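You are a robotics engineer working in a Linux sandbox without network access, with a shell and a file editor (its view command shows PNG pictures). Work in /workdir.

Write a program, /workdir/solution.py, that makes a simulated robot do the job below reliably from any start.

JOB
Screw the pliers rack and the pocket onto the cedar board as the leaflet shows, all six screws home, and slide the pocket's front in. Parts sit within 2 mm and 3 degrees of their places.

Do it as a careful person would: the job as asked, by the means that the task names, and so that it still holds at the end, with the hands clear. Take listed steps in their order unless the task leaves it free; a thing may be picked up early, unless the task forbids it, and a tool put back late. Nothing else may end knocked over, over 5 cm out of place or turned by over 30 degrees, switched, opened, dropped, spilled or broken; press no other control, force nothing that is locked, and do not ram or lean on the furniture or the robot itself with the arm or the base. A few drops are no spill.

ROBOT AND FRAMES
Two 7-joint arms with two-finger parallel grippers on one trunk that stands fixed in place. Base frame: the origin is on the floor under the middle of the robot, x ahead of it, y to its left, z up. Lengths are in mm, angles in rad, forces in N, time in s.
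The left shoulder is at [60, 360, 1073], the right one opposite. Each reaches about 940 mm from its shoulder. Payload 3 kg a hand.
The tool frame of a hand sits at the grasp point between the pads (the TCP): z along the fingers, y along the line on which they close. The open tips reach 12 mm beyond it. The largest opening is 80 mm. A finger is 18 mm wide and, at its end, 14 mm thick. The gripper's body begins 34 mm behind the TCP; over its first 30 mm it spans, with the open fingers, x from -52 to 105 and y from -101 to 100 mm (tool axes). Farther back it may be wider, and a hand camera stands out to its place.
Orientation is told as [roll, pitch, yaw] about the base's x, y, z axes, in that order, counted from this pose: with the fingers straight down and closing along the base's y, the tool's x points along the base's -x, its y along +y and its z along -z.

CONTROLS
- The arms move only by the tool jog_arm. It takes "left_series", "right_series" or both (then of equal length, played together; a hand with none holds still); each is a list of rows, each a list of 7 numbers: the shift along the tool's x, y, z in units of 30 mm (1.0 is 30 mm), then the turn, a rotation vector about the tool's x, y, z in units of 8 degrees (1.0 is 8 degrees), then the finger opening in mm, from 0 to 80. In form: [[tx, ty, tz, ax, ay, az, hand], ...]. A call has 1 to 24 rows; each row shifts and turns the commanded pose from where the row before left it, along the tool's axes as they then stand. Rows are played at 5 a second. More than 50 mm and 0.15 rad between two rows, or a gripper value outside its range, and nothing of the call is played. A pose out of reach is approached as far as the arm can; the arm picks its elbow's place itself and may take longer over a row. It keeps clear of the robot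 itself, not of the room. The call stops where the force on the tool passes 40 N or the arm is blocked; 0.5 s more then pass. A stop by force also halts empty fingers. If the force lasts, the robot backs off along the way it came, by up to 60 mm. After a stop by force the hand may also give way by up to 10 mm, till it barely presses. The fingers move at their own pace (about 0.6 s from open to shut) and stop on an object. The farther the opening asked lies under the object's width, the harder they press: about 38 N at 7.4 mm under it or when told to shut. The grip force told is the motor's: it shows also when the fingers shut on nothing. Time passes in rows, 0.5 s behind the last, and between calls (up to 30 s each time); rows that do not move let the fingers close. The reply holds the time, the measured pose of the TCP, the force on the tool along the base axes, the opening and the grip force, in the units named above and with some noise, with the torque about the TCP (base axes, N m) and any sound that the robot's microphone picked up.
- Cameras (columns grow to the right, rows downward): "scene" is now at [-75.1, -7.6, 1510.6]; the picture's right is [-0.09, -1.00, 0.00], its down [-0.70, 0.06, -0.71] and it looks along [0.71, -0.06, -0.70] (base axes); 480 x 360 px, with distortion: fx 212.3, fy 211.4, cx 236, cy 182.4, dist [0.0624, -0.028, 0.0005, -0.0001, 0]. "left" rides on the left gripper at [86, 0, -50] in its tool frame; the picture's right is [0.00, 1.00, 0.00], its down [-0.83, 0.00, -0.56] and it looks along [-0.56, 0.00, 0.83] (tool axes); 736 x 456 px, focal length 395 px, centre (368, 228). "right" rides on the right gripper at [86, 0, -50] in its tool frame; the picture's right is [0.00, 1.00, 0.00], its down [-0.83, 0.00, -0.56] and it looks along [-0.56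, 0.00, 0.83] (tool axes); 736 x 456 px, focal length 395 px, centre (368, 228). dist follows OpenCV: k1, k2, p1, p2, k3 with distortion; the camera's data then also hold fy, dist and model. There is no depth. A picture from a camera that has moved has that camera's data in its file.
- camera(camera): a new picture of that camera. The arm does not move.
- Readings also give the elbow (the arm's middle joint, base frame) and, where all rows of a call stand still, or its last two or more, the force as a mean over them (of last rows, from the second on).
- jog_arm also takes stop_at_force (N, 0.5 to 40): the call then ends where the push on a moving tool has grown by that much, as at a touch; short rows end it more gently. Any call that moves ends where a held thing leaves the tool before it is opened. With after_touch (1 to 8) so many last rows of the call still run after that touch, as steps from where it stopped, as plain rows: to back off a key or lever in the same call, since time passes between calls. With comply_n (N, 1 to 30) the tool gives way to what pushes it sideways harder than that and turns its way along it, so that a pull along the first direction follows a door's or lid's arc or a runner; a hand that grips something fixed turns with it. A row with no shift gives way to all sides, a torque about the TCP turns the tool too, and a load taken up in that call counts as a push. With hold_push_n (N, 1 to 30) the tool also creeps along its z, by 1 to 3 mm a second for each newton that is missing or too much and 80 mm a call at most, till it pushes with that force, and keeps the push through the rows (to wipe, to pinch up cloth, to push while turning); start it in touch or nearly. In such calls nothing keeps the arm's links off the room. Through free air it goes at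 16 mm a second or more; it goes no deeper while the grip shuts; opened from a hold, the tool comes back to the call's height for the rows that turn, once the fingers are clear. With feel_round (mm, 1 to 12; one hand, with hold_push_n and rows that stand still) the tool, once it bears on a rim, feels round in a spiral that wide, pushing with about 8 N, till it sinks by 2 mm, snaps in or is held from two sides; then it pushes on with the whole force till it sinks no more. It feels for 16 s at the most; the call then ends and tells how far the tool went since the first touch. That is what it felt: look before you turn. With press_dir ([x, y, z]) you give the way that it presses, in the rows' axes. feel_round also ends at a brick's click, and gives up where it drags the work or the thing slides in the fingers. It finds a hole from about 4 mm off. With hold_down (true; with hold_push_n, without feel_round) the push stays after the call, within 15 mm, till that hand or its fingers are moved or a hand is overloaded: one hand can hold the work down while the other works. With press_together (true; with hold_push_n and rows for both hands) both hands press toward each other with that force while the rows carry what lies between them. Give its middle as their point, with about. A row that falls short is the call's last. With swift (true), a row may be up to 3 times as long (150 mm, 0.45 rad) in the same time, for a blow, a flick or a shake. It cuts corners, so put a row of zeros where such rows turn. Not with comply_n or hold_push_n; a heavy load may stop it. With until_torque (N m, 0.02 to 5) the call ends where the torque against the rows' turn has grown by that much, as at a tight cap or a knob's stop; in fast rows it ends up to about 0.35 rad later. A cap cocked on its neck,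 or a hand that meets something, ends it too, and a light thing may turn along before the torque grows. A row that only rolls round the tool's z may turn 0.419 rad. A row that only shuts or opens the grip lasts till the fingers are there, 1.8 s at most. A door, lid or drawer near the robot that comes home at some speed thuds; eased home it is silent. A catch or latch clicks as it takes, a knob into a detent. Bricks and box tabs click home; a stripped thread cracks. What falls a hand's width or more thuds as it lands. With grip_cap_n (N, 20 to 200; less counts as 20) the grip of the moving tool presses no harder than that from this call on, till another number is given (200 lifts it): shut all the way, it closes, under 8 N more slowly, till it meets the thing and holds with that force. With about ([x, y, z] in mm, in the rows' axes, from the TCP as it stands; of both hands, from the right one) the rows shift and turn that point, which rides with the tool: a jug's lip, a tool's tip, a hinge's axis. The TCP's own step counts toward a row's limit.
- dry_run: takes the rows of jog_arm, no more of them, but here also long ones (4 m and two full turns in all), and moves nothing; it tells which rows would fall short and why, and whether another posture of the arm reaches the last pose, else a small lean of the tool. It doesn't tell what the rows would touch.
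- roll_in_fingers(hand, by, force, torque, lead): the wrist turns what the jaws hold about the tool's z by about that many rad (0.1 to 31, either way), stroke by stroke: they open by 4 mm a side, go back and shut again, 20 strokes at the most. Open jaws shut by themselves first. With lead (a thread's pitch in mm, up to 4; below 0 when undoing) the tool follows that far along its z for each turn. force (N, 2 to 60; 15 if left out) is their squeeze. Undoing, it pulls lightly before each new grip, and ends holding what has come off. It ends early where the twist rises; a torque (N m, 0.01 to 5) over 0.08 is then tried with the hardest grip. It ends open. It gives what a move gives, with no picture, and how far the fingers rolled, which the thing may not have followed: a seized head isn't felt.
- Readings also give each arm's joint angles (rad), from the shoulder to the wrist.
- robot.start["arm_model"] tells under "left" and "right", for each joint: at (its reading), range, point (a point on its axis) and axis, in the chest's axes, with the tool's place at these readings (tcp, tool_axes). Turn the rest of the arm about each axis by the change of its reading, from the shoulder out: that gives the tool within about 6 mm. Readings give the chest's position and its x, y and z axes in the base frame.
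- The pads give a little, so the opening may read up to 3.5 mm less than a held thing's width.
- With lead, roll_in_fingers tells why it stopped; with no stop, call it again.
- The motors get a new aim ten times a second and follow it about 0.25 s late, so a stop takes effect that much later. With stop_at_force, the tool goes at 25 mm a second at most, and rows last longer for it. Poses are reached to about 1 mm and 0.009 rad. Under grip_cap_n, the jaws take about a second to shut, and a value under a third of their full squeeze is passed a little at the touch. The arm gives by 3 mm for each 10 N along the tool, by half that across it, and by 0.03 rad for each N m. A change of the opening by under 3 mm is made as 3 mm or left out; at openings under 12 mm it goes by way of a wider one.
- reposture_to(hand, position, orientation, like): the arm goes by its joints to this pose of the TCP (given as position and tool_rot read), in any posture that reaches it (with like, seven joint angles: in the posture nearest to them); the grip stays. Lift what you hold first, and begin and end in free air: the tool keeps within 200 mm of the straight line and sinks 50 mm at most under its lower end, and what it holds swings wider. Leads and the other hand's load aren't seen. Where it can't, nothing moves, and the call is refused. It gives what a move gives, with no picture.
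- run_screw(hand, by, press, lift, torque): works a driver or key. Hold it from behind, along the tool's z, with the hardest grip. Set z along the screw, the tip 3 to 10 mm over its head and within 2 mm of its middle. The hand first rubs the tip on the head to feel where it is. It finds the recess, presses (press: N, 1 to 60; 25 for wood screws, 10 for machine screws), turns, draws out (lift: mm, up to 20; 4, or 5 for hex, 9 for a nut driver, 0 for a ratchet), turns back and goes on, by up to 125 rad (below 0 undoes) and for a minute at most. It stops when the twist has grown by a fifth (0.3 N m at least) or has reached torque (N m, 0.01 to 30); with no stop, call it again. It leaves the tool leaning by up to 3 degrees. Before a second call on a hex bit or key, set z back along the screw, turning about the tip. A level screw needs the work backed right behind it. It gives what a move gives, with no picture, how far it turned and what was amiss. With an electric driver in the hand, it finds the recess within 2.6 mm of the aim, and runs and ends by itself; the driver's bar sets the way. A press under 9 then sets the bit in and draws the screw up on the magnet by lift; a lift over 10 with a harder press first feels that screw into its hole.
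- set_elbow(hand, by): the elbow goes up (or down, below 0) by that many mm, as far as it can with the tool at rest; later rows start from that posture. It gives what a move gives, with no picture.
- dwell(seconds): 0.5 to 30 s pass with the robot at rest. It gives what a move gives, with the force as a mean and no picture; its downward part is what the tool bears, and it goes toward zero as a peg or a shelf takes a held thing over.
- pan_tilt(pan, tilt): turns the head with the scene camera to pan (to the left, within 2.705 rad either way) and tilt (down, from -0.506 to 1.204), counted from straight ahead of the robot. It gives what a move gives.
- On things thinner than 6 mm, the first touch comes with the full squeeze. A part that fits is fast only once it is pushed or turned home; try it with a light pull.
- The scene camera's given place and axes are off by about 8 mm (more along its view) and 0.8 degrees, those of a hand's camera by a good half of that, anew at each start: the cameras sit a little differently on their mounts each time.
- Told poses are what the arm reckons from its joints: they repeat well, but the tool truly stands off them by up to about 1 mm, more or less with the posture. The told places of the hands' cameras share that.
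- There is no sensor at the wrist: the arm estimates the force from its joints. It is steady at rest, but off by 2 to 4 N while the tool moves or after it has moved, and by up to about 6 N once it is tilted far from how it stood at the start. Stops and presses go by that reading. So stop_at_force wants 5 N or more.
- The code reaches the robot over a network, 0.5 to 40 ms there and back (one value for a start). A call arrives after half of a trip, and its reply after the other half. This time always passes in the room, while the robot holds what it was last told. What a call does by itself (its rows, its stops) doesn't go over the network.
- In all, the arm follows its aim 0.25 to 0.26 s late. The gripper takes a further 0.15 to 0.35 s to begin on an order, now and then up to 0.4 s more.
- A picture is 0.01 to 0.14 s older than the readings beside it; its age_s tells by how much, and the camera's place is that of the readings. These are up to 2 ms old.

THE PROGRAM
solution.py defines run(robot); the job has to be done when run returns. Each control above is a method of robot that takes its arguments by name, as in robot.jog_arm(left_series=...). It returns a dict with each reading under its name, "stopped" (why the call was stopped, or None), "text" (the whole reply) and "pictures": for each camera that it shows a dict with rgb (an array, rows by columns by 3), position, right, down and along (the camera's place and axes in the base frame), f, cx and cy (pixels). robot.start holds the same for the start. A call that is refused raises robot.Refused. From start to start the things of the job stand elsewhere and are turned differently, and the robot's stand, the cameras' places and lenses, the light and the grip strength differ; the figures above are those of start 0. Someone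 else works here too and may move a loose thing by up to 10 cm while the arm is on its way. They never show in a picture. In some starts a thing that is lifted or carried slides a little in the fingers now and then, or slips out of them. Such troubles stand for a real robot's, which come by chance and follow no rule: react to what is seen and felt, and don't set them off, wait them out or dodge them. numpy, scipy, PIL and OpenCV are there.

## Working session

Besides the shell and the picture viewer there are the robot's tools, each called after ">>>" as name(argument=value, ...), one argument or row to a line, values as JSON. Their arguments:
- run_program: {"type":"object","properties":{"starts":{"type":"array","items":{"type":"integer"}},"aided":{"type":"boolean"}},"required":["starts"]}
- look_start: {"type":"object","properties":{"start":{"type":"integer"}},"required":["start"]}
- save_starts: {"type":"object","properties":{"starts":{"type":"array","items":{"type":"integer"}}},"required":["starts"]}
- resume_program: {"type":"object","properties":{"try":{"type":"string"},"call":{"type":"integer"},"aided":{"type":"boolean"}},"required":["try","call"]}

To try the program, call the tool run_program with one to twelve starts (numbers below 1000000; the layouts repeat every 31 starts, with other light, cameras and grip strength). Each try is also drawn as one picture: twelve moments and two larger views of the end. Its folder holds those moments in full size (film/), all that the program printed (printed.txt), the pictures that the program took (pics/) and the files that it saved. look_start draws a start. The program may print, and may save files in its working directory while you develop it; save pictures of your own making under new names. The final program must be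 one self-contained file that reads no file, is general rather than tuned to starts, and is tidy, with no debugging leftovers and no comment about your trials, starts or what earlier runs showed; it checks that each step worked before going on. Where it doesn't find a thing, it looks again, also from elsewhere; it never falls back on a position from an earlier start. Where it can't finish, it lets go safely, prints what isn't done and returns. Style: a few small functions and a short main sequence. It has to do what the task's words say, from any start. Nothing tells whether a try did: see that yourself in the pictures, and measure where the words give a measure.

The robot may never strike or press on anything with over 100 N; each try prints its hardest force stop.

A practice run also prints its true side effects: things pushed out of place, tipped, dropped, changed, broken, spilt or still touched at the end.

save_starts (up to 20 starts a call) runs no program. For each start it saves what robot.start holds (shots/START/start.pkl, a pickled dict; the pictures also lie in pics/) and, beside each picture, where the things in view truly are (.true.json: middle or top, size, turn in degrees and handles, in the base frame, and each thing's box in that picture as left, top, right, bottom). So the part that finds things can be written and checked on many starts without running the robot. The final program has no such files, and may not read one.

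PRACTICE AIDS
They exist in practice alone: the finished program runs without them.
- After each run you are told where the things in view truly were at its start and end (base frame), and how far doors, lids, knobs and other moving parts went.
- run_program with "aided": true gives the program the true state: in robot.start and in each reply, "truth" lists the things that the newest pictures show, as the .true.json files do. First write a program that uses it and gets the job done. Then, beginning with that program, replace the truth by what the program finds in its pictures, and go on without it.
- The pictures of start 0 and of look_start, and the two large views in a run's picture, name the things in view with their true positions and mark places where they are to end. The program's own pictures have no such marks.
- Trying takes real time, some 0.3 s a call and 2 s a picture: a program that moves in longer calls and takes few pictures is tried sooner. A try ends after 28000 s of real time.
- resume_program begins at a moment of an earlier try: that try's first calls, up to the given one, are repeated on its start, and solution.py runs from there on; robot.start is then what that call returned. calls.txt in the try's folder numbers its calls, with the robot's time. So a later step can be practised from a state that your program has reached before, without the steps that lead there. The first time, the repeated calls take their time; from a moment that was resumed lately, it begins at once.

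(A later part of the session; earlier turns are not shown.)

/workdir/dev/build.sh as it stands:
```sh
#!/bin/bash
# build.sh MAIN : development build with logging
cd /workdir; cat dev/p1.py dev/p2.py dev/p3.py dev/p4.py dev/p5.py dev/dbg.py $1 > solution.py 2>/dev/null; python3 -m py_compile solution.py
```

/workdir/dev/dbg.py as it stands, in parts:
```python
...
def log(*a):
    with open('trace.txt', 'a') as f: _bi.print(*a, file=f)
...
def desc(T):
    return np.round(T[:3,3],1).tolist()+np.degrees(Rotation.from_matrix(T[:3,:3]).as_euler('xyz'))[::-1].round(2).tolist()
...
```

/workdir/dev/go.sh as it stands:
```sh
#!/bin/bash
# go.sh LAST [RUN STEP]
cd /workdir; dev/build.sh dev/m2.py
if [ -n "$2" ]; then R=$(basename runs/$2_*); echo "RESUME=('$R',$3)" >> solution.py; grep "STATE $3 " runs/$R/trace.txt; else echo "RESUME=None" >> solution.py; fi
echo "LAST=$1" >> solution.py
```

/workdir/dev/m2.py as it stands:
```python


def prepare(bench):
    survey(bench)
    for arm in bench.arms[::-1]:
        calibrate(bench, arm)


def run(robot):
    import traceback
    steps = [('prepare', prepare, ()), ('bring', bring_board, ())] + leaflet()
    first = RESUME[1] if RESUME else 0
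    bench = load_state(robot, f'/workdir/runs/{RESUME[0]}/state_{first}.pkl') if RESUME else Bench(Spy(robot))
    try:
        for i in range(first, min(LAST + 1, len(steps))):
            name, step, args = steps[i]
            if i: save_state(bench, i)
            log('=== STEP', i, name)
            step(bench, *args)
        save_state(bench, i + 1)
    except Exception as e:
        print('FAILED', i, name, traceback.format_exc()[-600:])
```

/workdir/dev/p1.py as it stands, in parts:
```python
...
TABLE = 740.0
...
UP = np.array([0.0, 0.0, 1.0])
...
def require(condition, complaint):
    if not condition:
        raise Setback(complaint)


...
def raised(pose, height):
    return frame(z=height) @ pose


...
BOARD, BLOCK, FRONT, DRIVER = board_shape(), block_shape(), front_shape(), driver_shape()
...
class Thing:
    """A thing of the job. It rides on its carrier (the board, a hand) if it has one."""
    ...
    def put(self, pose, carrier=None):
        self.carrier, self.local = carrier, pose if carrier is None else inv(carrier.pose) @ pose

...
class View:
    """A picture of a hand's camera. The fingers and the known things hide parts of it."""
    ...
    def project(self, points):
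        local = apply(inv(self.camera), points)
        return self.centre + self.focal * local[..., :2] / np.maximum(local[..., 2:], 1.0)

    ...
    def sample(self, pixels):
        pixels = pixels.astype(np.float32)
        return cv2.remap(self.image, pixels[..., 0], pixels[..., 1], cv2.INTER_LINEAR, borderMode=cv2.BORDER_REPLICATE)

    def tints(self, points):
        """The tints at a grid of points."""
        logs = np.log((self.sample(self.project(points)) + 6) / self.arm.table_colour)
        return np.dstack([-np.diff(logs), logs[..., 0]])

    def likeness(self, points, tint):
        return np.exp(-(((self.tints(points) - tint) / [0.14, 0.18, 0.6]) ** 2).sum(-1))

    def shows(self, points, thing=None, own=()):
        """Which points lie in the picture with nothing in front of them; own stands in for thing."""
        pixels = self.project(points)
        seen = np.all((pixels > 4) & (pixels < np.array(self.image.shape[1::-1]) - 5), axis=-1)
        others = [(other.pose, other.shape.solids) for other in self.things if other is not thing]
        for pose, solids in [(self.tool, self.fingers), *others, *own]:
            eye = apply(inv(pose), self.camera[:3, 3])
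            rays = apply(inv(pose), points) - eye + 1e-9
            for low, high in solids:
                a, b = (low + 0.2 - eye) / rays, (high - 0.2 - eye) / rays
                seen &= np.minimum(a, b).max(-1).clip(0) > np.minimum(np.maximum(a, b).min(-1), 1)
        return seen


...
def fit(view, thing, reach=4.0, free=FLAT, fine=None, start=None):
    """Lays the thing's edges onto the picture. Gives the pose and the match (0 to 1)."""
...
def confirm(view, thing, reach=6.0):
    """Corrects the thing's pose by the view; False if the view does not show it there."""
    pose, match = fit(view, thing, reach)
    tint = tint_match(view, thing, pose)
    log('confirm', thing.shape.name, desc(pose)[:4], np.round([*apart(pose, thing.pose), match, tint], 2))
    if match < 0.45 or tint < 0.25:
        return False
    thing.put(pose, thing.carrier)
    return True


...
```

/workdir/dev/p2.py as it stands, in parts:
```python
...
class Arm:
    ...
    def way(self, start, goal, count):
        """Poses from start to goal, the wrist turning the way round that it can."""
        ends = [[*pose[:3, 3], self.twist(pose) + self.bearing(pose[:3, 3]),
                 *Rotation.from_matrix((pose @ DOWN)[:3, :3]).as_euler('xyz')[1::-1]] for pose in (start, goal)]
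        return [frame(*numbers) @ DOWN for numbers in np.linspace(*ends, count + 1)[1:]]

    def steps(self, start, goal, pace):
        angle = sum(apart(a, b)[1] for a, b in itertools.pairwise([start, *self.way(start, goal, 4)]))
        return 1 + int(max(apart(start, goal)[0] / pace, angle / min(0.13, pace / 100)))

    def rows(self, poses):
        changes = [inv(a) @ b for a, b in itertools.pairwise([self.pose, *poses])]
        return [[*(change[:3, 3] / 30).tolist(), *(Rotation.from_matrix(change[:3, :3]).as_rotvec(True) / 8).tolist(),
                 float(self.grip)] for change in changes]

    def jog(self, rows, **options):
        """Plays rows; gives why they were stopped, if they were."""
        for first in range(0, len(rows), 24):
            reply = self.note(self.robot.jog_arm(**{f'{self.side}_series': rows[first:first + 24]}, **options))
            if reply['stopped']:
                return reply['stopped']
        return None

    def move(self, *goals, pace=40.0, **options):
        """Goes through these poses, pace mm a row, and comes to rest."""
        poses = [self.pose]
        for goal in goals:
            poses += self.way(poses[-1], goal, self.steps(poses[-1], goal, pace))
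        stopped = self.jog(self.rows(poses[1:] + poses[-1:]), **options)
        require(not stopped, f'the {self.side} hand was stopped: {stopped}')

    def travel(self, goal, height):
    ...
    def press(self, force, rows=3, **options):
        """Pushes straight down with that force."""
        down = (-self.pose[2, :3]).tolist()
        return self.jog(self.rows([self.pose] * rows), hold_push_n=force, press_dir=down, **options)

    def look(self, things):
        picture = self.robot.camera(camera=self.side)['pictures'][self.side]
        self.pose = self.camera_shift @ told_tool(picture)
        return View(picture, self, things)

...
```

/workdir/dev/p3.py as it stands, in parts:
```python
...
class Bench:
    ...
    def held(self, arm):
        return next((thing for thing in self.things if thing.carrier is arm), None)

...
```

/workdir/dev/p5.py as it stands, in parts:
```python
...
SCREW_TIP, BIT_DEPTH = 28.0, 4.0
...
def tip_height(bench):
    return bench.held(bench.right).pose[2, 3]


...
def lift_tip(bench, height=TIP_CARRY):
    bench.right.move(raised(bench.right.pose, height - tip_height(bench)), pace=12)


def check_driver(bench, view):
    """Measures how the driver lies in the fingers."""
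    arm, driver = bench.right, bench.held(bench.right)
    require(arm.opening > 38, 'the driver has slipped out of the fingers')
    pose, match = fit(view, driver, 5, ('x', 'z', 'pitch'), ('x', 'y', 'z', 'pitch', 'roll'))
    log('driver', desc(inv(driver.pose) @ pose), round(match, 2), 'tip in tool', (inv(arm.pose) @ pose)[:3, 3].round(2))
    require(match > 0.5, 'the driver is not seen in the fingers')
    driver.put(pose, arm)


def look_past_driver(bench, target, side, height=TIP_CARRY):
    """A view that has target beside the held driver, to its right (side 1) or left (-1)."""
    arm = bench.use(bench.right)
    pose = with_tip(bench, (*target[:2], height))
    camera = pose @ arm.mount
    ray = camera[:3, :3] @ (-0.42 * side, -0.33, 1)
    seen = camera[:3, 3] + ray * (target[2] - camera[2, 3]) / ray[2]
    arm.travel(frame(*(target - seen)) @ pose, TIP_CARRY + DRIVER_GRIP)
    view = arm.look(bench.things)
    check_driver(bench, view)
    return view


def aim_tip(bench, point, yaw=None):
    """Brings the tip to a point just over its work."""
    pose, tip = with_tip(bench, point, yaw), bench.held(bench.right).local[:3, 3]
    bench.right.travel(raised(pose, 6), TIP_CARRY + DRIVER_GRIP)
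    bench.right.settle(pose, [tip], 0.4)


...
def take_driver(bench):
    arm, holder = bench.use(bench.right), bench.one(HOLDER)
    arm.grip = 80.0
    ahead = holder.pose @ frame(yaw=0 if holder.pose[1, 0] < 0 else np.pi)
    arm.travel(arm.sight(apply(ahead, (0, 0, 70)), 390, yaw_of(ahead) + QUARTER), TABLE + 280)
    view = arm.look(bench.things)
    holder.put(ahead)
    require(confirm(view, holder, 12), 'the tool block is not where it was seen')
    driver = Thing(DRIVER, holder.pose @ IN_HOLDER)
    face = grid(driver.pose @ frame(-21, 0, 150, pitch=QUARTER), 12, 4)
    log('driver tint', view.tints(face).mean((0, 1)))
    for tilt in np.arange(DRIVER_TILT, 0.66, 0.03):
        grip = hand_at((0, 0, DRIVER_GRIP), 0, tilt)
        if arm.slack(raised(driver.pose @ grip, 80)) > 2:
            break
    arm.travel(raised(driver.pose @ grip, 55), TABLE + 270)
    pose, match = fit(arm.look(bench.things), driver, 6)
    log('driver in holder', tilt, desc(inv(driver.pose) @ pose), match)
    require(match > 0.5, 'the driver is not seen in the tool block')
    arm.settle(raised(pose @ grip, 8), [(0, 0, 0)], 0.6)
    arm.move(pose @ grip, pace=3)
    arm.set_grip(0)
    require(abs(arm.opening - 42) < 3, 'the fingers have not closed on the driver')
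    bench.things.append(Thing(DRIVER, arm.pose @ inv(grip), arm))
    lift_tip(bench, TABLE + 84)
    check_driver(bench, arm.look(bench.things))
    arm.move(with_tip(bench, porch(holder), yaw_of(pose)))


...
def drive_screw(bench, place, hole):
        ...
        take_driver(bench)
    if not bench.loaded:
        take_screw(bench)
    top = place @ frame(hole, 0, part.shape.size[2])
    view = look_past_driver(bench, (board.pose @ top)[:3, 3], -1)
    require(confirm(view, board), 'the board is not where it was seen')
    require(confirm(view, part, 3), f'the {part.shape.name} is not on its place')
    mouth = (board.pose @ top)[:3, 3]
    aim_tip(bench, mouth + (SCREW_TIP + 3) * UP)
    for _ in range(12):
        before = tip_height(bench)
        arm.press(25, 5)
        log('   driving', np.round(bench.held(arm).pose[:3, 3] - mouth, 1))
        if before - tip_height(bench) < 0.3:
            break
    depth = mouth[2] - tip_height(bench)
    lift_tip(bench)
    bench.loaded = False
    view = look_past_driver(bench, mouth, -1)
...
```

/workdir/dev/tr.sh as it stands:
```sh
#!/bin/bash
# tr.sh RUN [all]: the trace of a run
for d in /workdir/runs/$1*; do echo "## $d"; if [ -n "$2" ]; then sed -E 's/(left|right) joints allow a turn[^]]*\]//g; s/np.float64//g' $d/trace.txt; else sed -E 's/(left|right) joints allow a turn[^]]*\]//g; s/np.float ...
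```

```bash
cd /workdir; python3 - <<'E'
s=open('dev/p5.py').read()
a=s.index('def check_driver'); b=s.index('def look_past_driver')
s=s[:a]+'''def driver_seen(view, driver):
    """The pose that the view suggests for the held driver, which can slide and pivot between the pads."""
    pose, match = fit(view, driver, 7, ('z', 'pitch'), ('y', 'z', 'pitch', 'roll'), driver.pose @ inv(driver.bias))
    require(match > 0.5 and view.arm.opening > 38, 'the driver is not seen in the fingers')
    return pose


def check_driver(bench, view):
    driver = bench.held(bench.right)
    pose = driver_seen(view, driver) @ driver.bias
    log('driver', desc(inv(driver.pose) @ pose), 'tip in tool', (inv(view.tool) @ pose)[:3, 3].round(2).tolist())
    driver.put(pose, bench.right)


'''+s[b:]
s=s.replace('''    bench.things.append(Thing(DRIVER, arm.pose @ inv(grip), arm))
    lift_tip(bench, TABLE + 84)
    check_driver(bench, arm.look(bench.things))
''','''    view = arm.look(bench.things)
    driver.put(pose, arm)
    driver.bias = np.eye(4)
    driver.bias = inv(driver_seen(view, driver)) @ pose
    log('bias', desc(driver.bias))
    bench.things.append(driver)
    lift_tip(bench, TABLE + 84)
''')
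s=s.replace('''    aim_tip(bench, mouth + (SCREW_TIP + 3) * UP)
''','''    aim_tip(bench, mouth + (SCREW_TIP + 3) * UP)
    arm.move(raised(arm.pose, -14), pace=1.5, stop_at_force=7)
''')
open('dev/p5.py','w').write(s)
E
dev/go.sh 13 016 3
```

```text
STATE 3 after call 75
```

>>> resume_program(
  try="016_start26",
  call=75,
)

```text
start 26: the program ran to its end; ended at 232 s after 80 calls; force stops 0; side effects: hb tools power is still touched; picture: runs/018_start26/film.png
truly, at the start (base frame, mm): cedar board middle [785.0, 77.0, 749.0], turned -102.0 degrees; walnut spacer middle [588.0, 258.0, 750.0], turned -148.0 degrees; walnut spacer middle [630.0, 381.0, 750.0], turned -155.0 degrees; pliers bar middle [590.0, 88.0, 747.0], turned -95.0 degrees; grooved cherry block middle [731.0, 343.0, 750.0], turned 163.0 degrees; grooved cherry block middle [828.0, 340.0, 750.0], turned -25.0 degrees; pocket front middle [915.0, 355.0, 750.0], turned 7.0 degrees; wood screw middle [673.0, -222.0, 761.0], turned -129.0 degrees; wood screw middle [654.0, -245.0, 761.0], turned -129.0 degrees; wood screw middle [636.0, -269.0, 761.0], turned -129.0 degrees; wood screw middle [697.0, -241.0, 761.0], turned -129.0 degrees; wood screw middle [678.0, -264.0, 761.0], turned -129.0 degrees; wood screw middle [659.0, -287.0, 761.0], turned -129.0 degrees; screw stand middle [666.0, -254.0, 754.0], turned -129.0 degrees; cross screwdriver middle [801.0, -349.0, 841.0], turned -123.0 degrees; electric cross screwdriver middle [846.0, -279.0, 899.0], turned -123.0 degrees
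truly, at the end (base frame, mm): cedar board middle [667.0, 14.0, 749.0], turned -101.0 degrees; walnut spacer middle [696.0, 157.0, 766.0], turned 168.0 degrees; walnut spacer middle [669.0, 20.0, 766.0], turned 169.0 degrees; pliers bar middle [660.0, 460.0, 747.0], turned 0.0 degrees; grooved cherry block middle [731.0, 343.0, 750.0], turned 163.0 degrees; grooved cherry block middle [828.0, 340.0, 750.0], turned -25.0 degrees; pocket front middle [915.0, 355.0, 750.0], turned 7.0 degrees; wood screw middle [715.0, 153.0, 760.0], turned 16.0 degrees; wood screw middle [687.0, 16.0, 789.0], turned -87.0 degrees; electric cross screwdriver middle [687.0, 15.0, 956.0], turned -59.0 degrees; way bar (green end pushed in: it drives in; red: o middle [683.0, 13.0, 905.0], slid to 5.0 (shut -5.0, open 5.0); electric cross screwdriver shaft middle [687.0, 16.0, 852.0], turned to -3177.8 degrees (shut 0.0, open 360.0); screw stand middle [665.0, -254.0, 754.0], turned -128.0 degrees; cross screwdriver middle [801.0, -349.0, 841.0], turned -123.0 degrees; tool block middle [824.0, -315.0, 775.0], turned -123.0 degrees; holder board leaflet middle [1081.0, 96.0, 873.0], turned -85.0 degrees
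truly, parts that move: way bar (green end pushed in: it drives in; red: o slides from -5 (shut) to 5 (open) mm: 5 at the start, 5 to 5 on the way, 5 at the end; electric cross screwdriver shaft turns from 0 (shut) to 360 (open) degrees: 0 at the start, -3177.8 to 0 on the way, -3177.8 at the end
FAILED 5 a screw of the right spacer _screw
    arm.move(raised(arm.pose, -14), pace=1.5, stop_at_force=7)
    ~~~~~~~~^^^^^^^^^^^^^^^^^^^^^^^^^^^^^^^^^^^^^^^^^^^^^^^^^^
  File "solution.py", line 499, in move
    require(not stopped, f'the {self.side} hand was stopped: {stopped}')
    ~~~~~~~^^^^^^^^^^^^^^^^^^^^^^^^^^^^^^^^^^^^^^^^^^^^^^^^^^^^^^^^^^^^^
  File "solution.py", line 28, in require
    raise Setback(complaint)
<run_path>.Setback: the right hand was stopped: stopped in row 8 (right hand): the force on the tool changed by as much as was asked; the commanded pose now lies on the row's line, as far along as the tool got
```

```bash
cd /workdir; dev/tr.sh 018 | grep -v '  head' | cut -c1-220
```

```text
## /workdir/runs/018_start26
STATE 3 after call 75
=== STEP 3 a screw of the left spacer
confirm tool block [823.6, -315.2, 740.0, -123.41] [3.64 0.   0.87 0.7 ]
driver tint [0.9487831  0.98948    0.62985975]
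driver in holder 0.3 [-0.6, 0.5, 0.0, 0.66, 0.0, 0.0] 0.9915254237288136
bias [-0.9, 0.0, 0.4, 0.0, 0.27, 0.14]
driver [1.1, 0.1, -0.6, 0.0, -0.32, 0.04] tip in tool [56.17, -0.38, 189.14]
confirm screw stand [665.4, -254.3, 740.0, -128.32] [2.3  0.   0.98 0.75]
   picking -1.1942854235705909
   picking -2.9975553459536286
   picking -3.094285423570568
driver [0.2, 0.1, -0.1, 0.0, -0.05, 0.06] tip in tool [56.05, -0.24, 189.26]
confirm screw stand [664.9, -254.5, 740.0, -127.84] [0.57 0.01 1.   0.77]
driver [0.1, 0.0, -0.1, 0.0, -0.04, 0.02] tip in tool [55.96, -0.19, 189.41]
confirm board [668.1, 13.1, 740.0, -101.42] [1.96 0.   0.97 0.45]
confirm spacer [697.2, 155.2, 756.0, -11.4] [0.38 0.   1.   0.45]
   driving [0.8 0.7 4.9]
   driving [ 1.3  1.1 -0.3]
   driving [ 1.6  1.3 -3.2]
   driving [ 2.   1.5 -3.2]
driver [-1.7, 0.4, -0.2, -0.0, 0.49, 0.11] tip in tool [57.61, 0.21, 189.08]
confirm board [667.4, 12.9, 740.0, -101.28] [0.77 0.   0.97 0.52]
confirm spacer [695.8, 154.7, 756.0, -11.46] [0.36 0.   1.   0.44]
screwed 3.189144090236937 [-0.1, -0.4] 1.0 [ 0.18 -0.25  0.69]
STATE 4 after call 112
=== STEP 4 placing the right spacer
confirm spacer [629.8, 381.4, 740.0, 25.13] [0.29 0.   0.95 0.75]
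hold spacer [0.4, 0.4, -1.0, 0.15, -0.56, -0.08] 1.0
confirm board [667.3, 15.3, 740.0, -101.36] [2.5  0.   0.81 0.7 ]
proud -0.78 ((0.9899540709112121), (0.9314186593973091))
confirm board [667.5, 15.0, 740.0, -101.35] [0.45 0.   0.94 0.67]
mounted spacer [0.7, 0.1, -0.6, 0.11, -0.13, -0.03] [0.8  0.68 0.99]
STATE 5 after call 130
=== STEP 5 a screw of the right spacer
driver [-0.1, -0.0, 0.4, -0.0, 0.03, -0.01] tip in tool [57.58, 0.19, 188.67]
confirm screw stand [664.9, -254.1, 740.0, -127.85] [0.43 0.   0.99 0.77]
   picking -2.850219068605611
   picking -2.845097119400293
   picking -2.6502190686055656
driver [-0.1, 0.1, -0.3, 0.0, 0.02, 0.01] tip in tool [57.74, 0.26, 188.95]
confirm screw stand [664.7, -254.4, 740.0, -127.83] [0.44 0.   0.99 0.77]
driver [-0.2, -0.0, 0.0, -0.0, 0.07, -0.0] tip in tool [57.98, 0.22, 188.88]
confirm board [667.2, 13.1, 740.0, -101.27] [1.96 0.   0.99 0.28]
confirm spacer [668.3, 18.0, 756.0, -11.21] [0.16 0.   1.   0.48]
  #155 jog_arm {'right': 11, 'stop_at_force': 7} t=231.6 | [688.0, 14.3, 1000.0] [0.002, -0.298, 0.539] F[0.9, 1.7, -1.3] T[-0.23, 0.17, -0.04] o42.0 g39.8  stopped in row 8 (right hand): the force on the tool changed by
PRINT FAILED 5 a screw of the right spacer _screw
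    arm.move(raised(arm.pose, -14), pace=1.5, stop_at_force=7)
    ~~~~~~~~^^^^^^^^^^^^^^^^^^^^^^^^^^^^^^^^^^^^^^^^^^^^^^^^^^
  File "solution.py", line 499, in move
    require(not stopped, f'the {self.side} hand was stopped: {stopped}')
    ~~~~~~~^^^^^^^^^^^^^^^^^^^^^^^^^^^^^^^^^^^^^^^^^^^^^^^^^^^^^^^^^^^^^
  File "solution.py", line 28, in require
    raise Setback(complaint)
<run_path>.Setback: the right hand was stopped: stopped in row 8 (right hand): the force on the tool changed by as much as was asked; the commanded pose now lies on the row's line, as far along as the tool got
```

```bash
cd /workdir
python3 - <<'E'
s=open('dev/p1.py').read()
a=s.index('    def tints'); b=s.index('    def shows')
s=s[:a]+'''    def likeness(self, points, tint):
        """How well the colours at a grid of points agree with a tint (0 to 1)."""
        rgb = self.sample(self.project(points))
        logs = np.log((rgb + 6) / self.arm.table_colour)
        misfit = np.dstack([-np.diff(logs), logs[..., 0]]) - tint
        overexposed = (rgb[..., [0, 1, 0]] > 240) & (misfit < 0)
        return np.exp(-((misfit / np.where(overexposed, 3, 1) / [0.14, 0.18, 0.6]) ** 2).sum(-1))

'''+s[b:]
s=s.replace("    if match < 0.45 or tint < 0.25:\n","    if match < 0.45 or match + tint < 0.9:\n")
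open('dev/p1.py','w').write(s)
s=open('dev/dbg.py').read()
s+='''def _tints(self, points):
    logs = np.log((self.sample(self.project(points)) + 6) / self.arm.table_colour)
    return np.dstack([-np.diff(logs), logs[..., 0]])
View.tints = _tints
'''
open('dev/dbg.py','w').write(s)
s=open('dev/p2.py').read()
s=s.replace('''    def move(self, *goals, pace=40.0, **options):
        """Goes through these poses, pace mm a row, and comes to rest."""
        poses = [self.pose]
        for goal in goals:
            poses += self.way(poses[-1], goal, self.steps(poses[-1], goal, pace))
        stopped = self.jog(self.rows(poses[1:] + poses[-1:]), **options)
        require(not stopped, f'the {self.side} hand was stopped: {stopped}')
''','''    def probe(self, *goals, pace=40.0, **options):
        """Goes through these poses, pace mm a row, and comes to rest; gives why it was stopped, if it was."""
        poses = [self.pose]
        for goal in goals:
            poses += self.way(poses[-1], goal, self.steps(poses[-1], goal, pace))
        return self.jog(self.rows(poses[1:] + poses[-1:]), **options)

    def move(self, *goals, **options):
        require(not self.probe(*goals, **options), f'the {self.side} hand has met something')
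''')
open('dev/p2.py','w').write(s)
s=open('dev/p5.py').read()
s=s.replace('''    arm.move(raised(arm.pose, -14), pace=1.5, stop_at_force=7)
''','''    if arm.probe(raised(arm.pose, -14), pace=1.5, stop_at_force=7):
        log('   entry stopped', np.round(bench.held(arm).pose[:3, 3] - mouth, 1))
        arm.press(10, feel_round=3)
        log('   felt', np.round(bench.held(arm).pose[:3, 3] - mouth, 1))
    require(tip_height(bench) < mouth[2] + SCREW_TIP - 6, 'the screw has not found its hole')
''')
open('dev/p5.py','w').write(s)
E
dev/go.sh 13 018 5
```

```text
STATE 5 after call 130
```

>>> resume_program(
  try="018_start26",
  call=130,
)

```text
start 26: the program ran to its end; ended at 276 s after 55 calls; force stops 0; side effects: hb tools power is still touched; picture: runs/019_start26/film.png
truly, at the start (base frame, mm): cedar board middle [785.0, 77.0, 749.0], turned -102.0 degrees; walnut spacer middle [588.0, 258.0, 750.0], turned -148.0 degrees; walnut spacer middle [630.0, 381.0, 750.0], turned -155.0 degrees; pliers bar middle [590.0, 88.0, 747.0], turned -95.0 degrees; grooved cherry block middle [731.0, 343.0, 750.0], turned 163.0 degrees; grooved cherry block middle [828.0, 340.0, 750.0], turned -25.0 degrees; pocket front middle [915.0, 355.0, 750.0], turned 7.0 degrees; wood screw middle [673.0, -222.0, 761.0], turned -129.0 degrees; wood screw middle [654.0, -245.0, 761.0], turned -129.0 degrees; wood screw middle [636.0, -269.0, 761.0], turned -129.0 degrees; wood screw middle [697.0, -241.0, 761.0], turned -129.0 degrees; wood screw middle [678.0, -264.0, 761.0], turned -129.0 degrees; wood screw middle [659.0, -287.0, 761.0], turned -129.0 degrees; screw stand middle [666.0, -254.0, 754.0], turned -129.0 degrees; cross screwdriver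 middle [801.0, -349.0, 841.0], turned -123.0 degrees; electric cross screwdriver middle [846.0, -279.0, 899.0], turned -123.0 degrees
truly, at the end (base frame, mm): cedar board middle [667.0, 14.0, 749.0], turned -101.0 degrees; walnut spacer middle [695.0, 156.0, 766.0], turned 168.0 degrees; walnut spacer middle [668.0, 19.0, 766.0], turned 168.0 degrees; pliers bar middle [662.0, 91.0, 783.0], turned -101.0 degrees; grooved cherry block middle [731.0, 343.0, 750.0], turned 163.0 degrees; grooved cherry block middle [828.0, 340.0, 750.0], turned -25.0 degrees; pocket front middle [915.0, 355.0, 750.0], turned 7.0 degrees; wood screw middle [715.0, 152.0, 760.0], turned 16.0 degrees; wood screw middle [634.0, -269.0, 761.0], turned -128.0 degrees; wood screw middle [695.0, -239.0, 761.0], turned -128.0 degrees; wood screw middle [677.0, -263.0, 761.0], turned -128.0 degrees; wood screw middle [658.0, -287.0, 761.0], turned -128.0 degrees; electric cross screwdriver middle [547.0, -449.0, 1039.0], turned -90.0 degrees; way bar (green end pushed in: it drives in; red: o middle [527.0, -449.0, 992.0], slid to 5.0 (shut -5.0, open 5.0); electric cross screwdriver shaft middle [516.0, -449.0, 939.0], turned to -4871.9 degrees (shut 0.0, open 360.0); cross screwdriver middle [801.0, -349.0, 841.0], turned -123.0 degrees
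truly, parts that move: way bar (green end pushed in: it drives in; red: o slides from -5 (shut) to 5 (open) mm: 5 at the start, 5 to 5 on the way, 5 at the end; electric cross screwdriver shaft turns from 0 (shut) to 360 (open) degrees: 0 at the start, -4871.9 to 0 on the way, -4871.9 at the end
FAILED 6 placing the bar Traceback (most recent call last):
  File "solution.py", line 1196, in run
    step(bench, *args)
    ~~~~^^^^^^^^^^^^^^
  File "solution.py", line 817, in mount
    require(match > 0.45 and aside < 1.6 and above < 1.6, f'the {shape.name} does not sit in its place')
    ~~~~~~~^^^^^^^^^^^^^^^^^^^^^^^^^^^^^^^^^^^^^^^^^^^^^^^^^^^^^^^^^^^^^^^^^^^^^^^^^^^^^^^^^^^^^^^^^^^^^
  File "solution.py", line 28, in require
    raise Setback(complaint)
<run_path>.Setback: the pliers bar does not sit in its place
```

```bash
cd /workdir; dev/tr.sh 019 | grep -v '  head' | cut -c1-330
```

```text
## /workdir/runs/019_start26
STATE 5 after call 130
=== STEP 5 a screw of the right spacer
driver [-0.1, -0.0, 0.4, -0.0, 0.04, -0.01] tip in tool [57.63, 0.2, 188.63]
confirm screw stand [664.9, -254.5, 740.0, -127.8] [0.02 0.   0.99 0.78]
   picking -2.7291085350757385
   picking -2.724972329944876
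   picking -2.7279270274831333
driver [0.2, -0.1, -0.3, 0.0, -0.07, -0.03] tip in tool [57.51, 0.13, 189.0]
confirm screw stand [664.2, -254.2, 740.0, -127.69] [0.72 0.   0.99 0.79]
driver [-0.0, -0.2, 0.1, -0.0, 0.01, -0.05] tip in tool [57.5, -0.08, 188.86]
confirm board [666.9, 13.1, 740.0, -101.29] [1.99 0.   0.97 0.68]
confirm spacer [668.1, 18.0, 756.0, -11.23] [0.21 0.   0.98 0.51]
   driving [0.9 0.6 4.8]
   driving [ 1.1  0.6 -0.2]
   driving [ 1.1  0.6 -3.1]
   driving [ 1.4  0.4 -3.1]
driver [0.1, 0.1, -0.3, 0.0, -0.02, 0.02] tip in tool [57.53, -0.03, 189.17]
confirm board [666.9, 12.3, 740.0, -101.35] [0.78 0.   0.99 0.69]
confirm spacer [667.9, 17.1, 756.0, -11.8] [0.24 0.01 1.   0.5 ]
screwed 3.1123103796046507 [-0.3, -0.4] 1.0 [ 0.18 -0.24  0.66]
STATE 6 after call 163
=== STEP 6 placing the bar
confirm pliers bar [660.4, 460.2, 740.0, -0.17] [0.47 0.   0.98 0.68]
hold pliers bar [-0.8, 0.1, 1.2, 0.02, 0.51, -0.38] 0.74
confirm board [666.2, 14.5, 740.0, -101.62] [2.23 0.   0.9  0.79]
proud 1.02 ((0.9023538746195464), (1.4523645240869882))
confirm board [667.5, 15.7, 740.0, -101.46] [1.76 0.   0.56 0.72]
mounted pliers bar [1.8, 0.1, -0.3, -0.06, 0.35, -0.02] [1.9  0.83 0.97]
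PRINT FAILED 6 placing the bar Traceback (most recent call last):
  File "solution.py", line 1196, in run
    step(bench, *args)
    ~~~~^^^^^^^^^^^^^^
  File "solution.py", line 817, in mount
    require(match > 0.45 and aside < 1.6 and above < 1.6, f'the {shape.name} does not sit in its place')
    ~~~~~~~^^^^^^^^^^^^^^^^^^^^^^^^^^^^^^^^^^^^^^^^^^^^^^^^^^^^^^^^^^^^^^^^^^^^^^^^^^^^^^^^^^^^^^^^^^^^^
  File "solution.py", line 28, in require
    raise Setback(complaint)
<run_path>.Setback: the pliers bar does not sit in its place
```

```bash
cd /workdir; wc -l dev/*.py; cat dev/build.sh dev/go.sh dev/tr.sh
```

```text
   51 dev/ba.py
   70 dev/cal_run.py
   49 dev/dbg.py
   34 dev/fake.py
   22 dev/hue.py
   21 dev/kin.py
    8 dev/last.py
   14 dev/layouts.py
   59 dev/lib0.py
   12 dev/m1.py
   22 dev/m2.py
   12 dev/mont.py
  428 dev/p1.py
  269 dev/p1_old.py
  113 dev/p2.py
  118 dev/p3.py
  241 dev/p4.py
  228 dev/p5.py
   25 dev/t_drv.py
   15 dev/t_drv2.py
   14 dev/t_find.py
   13 dev/t_plan.py
   20 dev/tv.py
   30 dev/vis0.py
 1888 total
#!/bin/bash
# build.sh MAIN : development build with logging
cd /workdir; cat dev/p1.py dev/p2.py dev/p3.py dev/p4.py dev/p5.py dev/dbg.py $1 > solution.py 2>/dev/null; python3 -m py_compile solution.py
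#!/bin/bash
# go.sh LAST [RUN STEP]
cd /workdir; dev/build.sh dev/m2.py
if [ -n "$2" ]; then R=$(basename runs/$2_*); echo "RESUME=('$R',$3)" >> solution.py; grep "STATE $3 " runs/$R/trace.txt; else echo "RESUME=None" >> solution.py; fi
echo "LAST=$1" >> solution.py
#!/bin/bash
# tr.sh RUN [all]: the trace of a run
for d in /workdir/runs/$1*; do echo "## $d"; if [ -n "$2" ]; then sed -E 's/(left|right) joints allow a turn[^]]*\]//g; s/np.float64//g' $d/trace.txt; else sed -E 's/(left|right) joints allow a turn[^]]*\]//g; s/np.float64//g' $d/trace.txt | grep -E -v '^  #.*(g[0-9.]+ *|None)$'; fi; done
```

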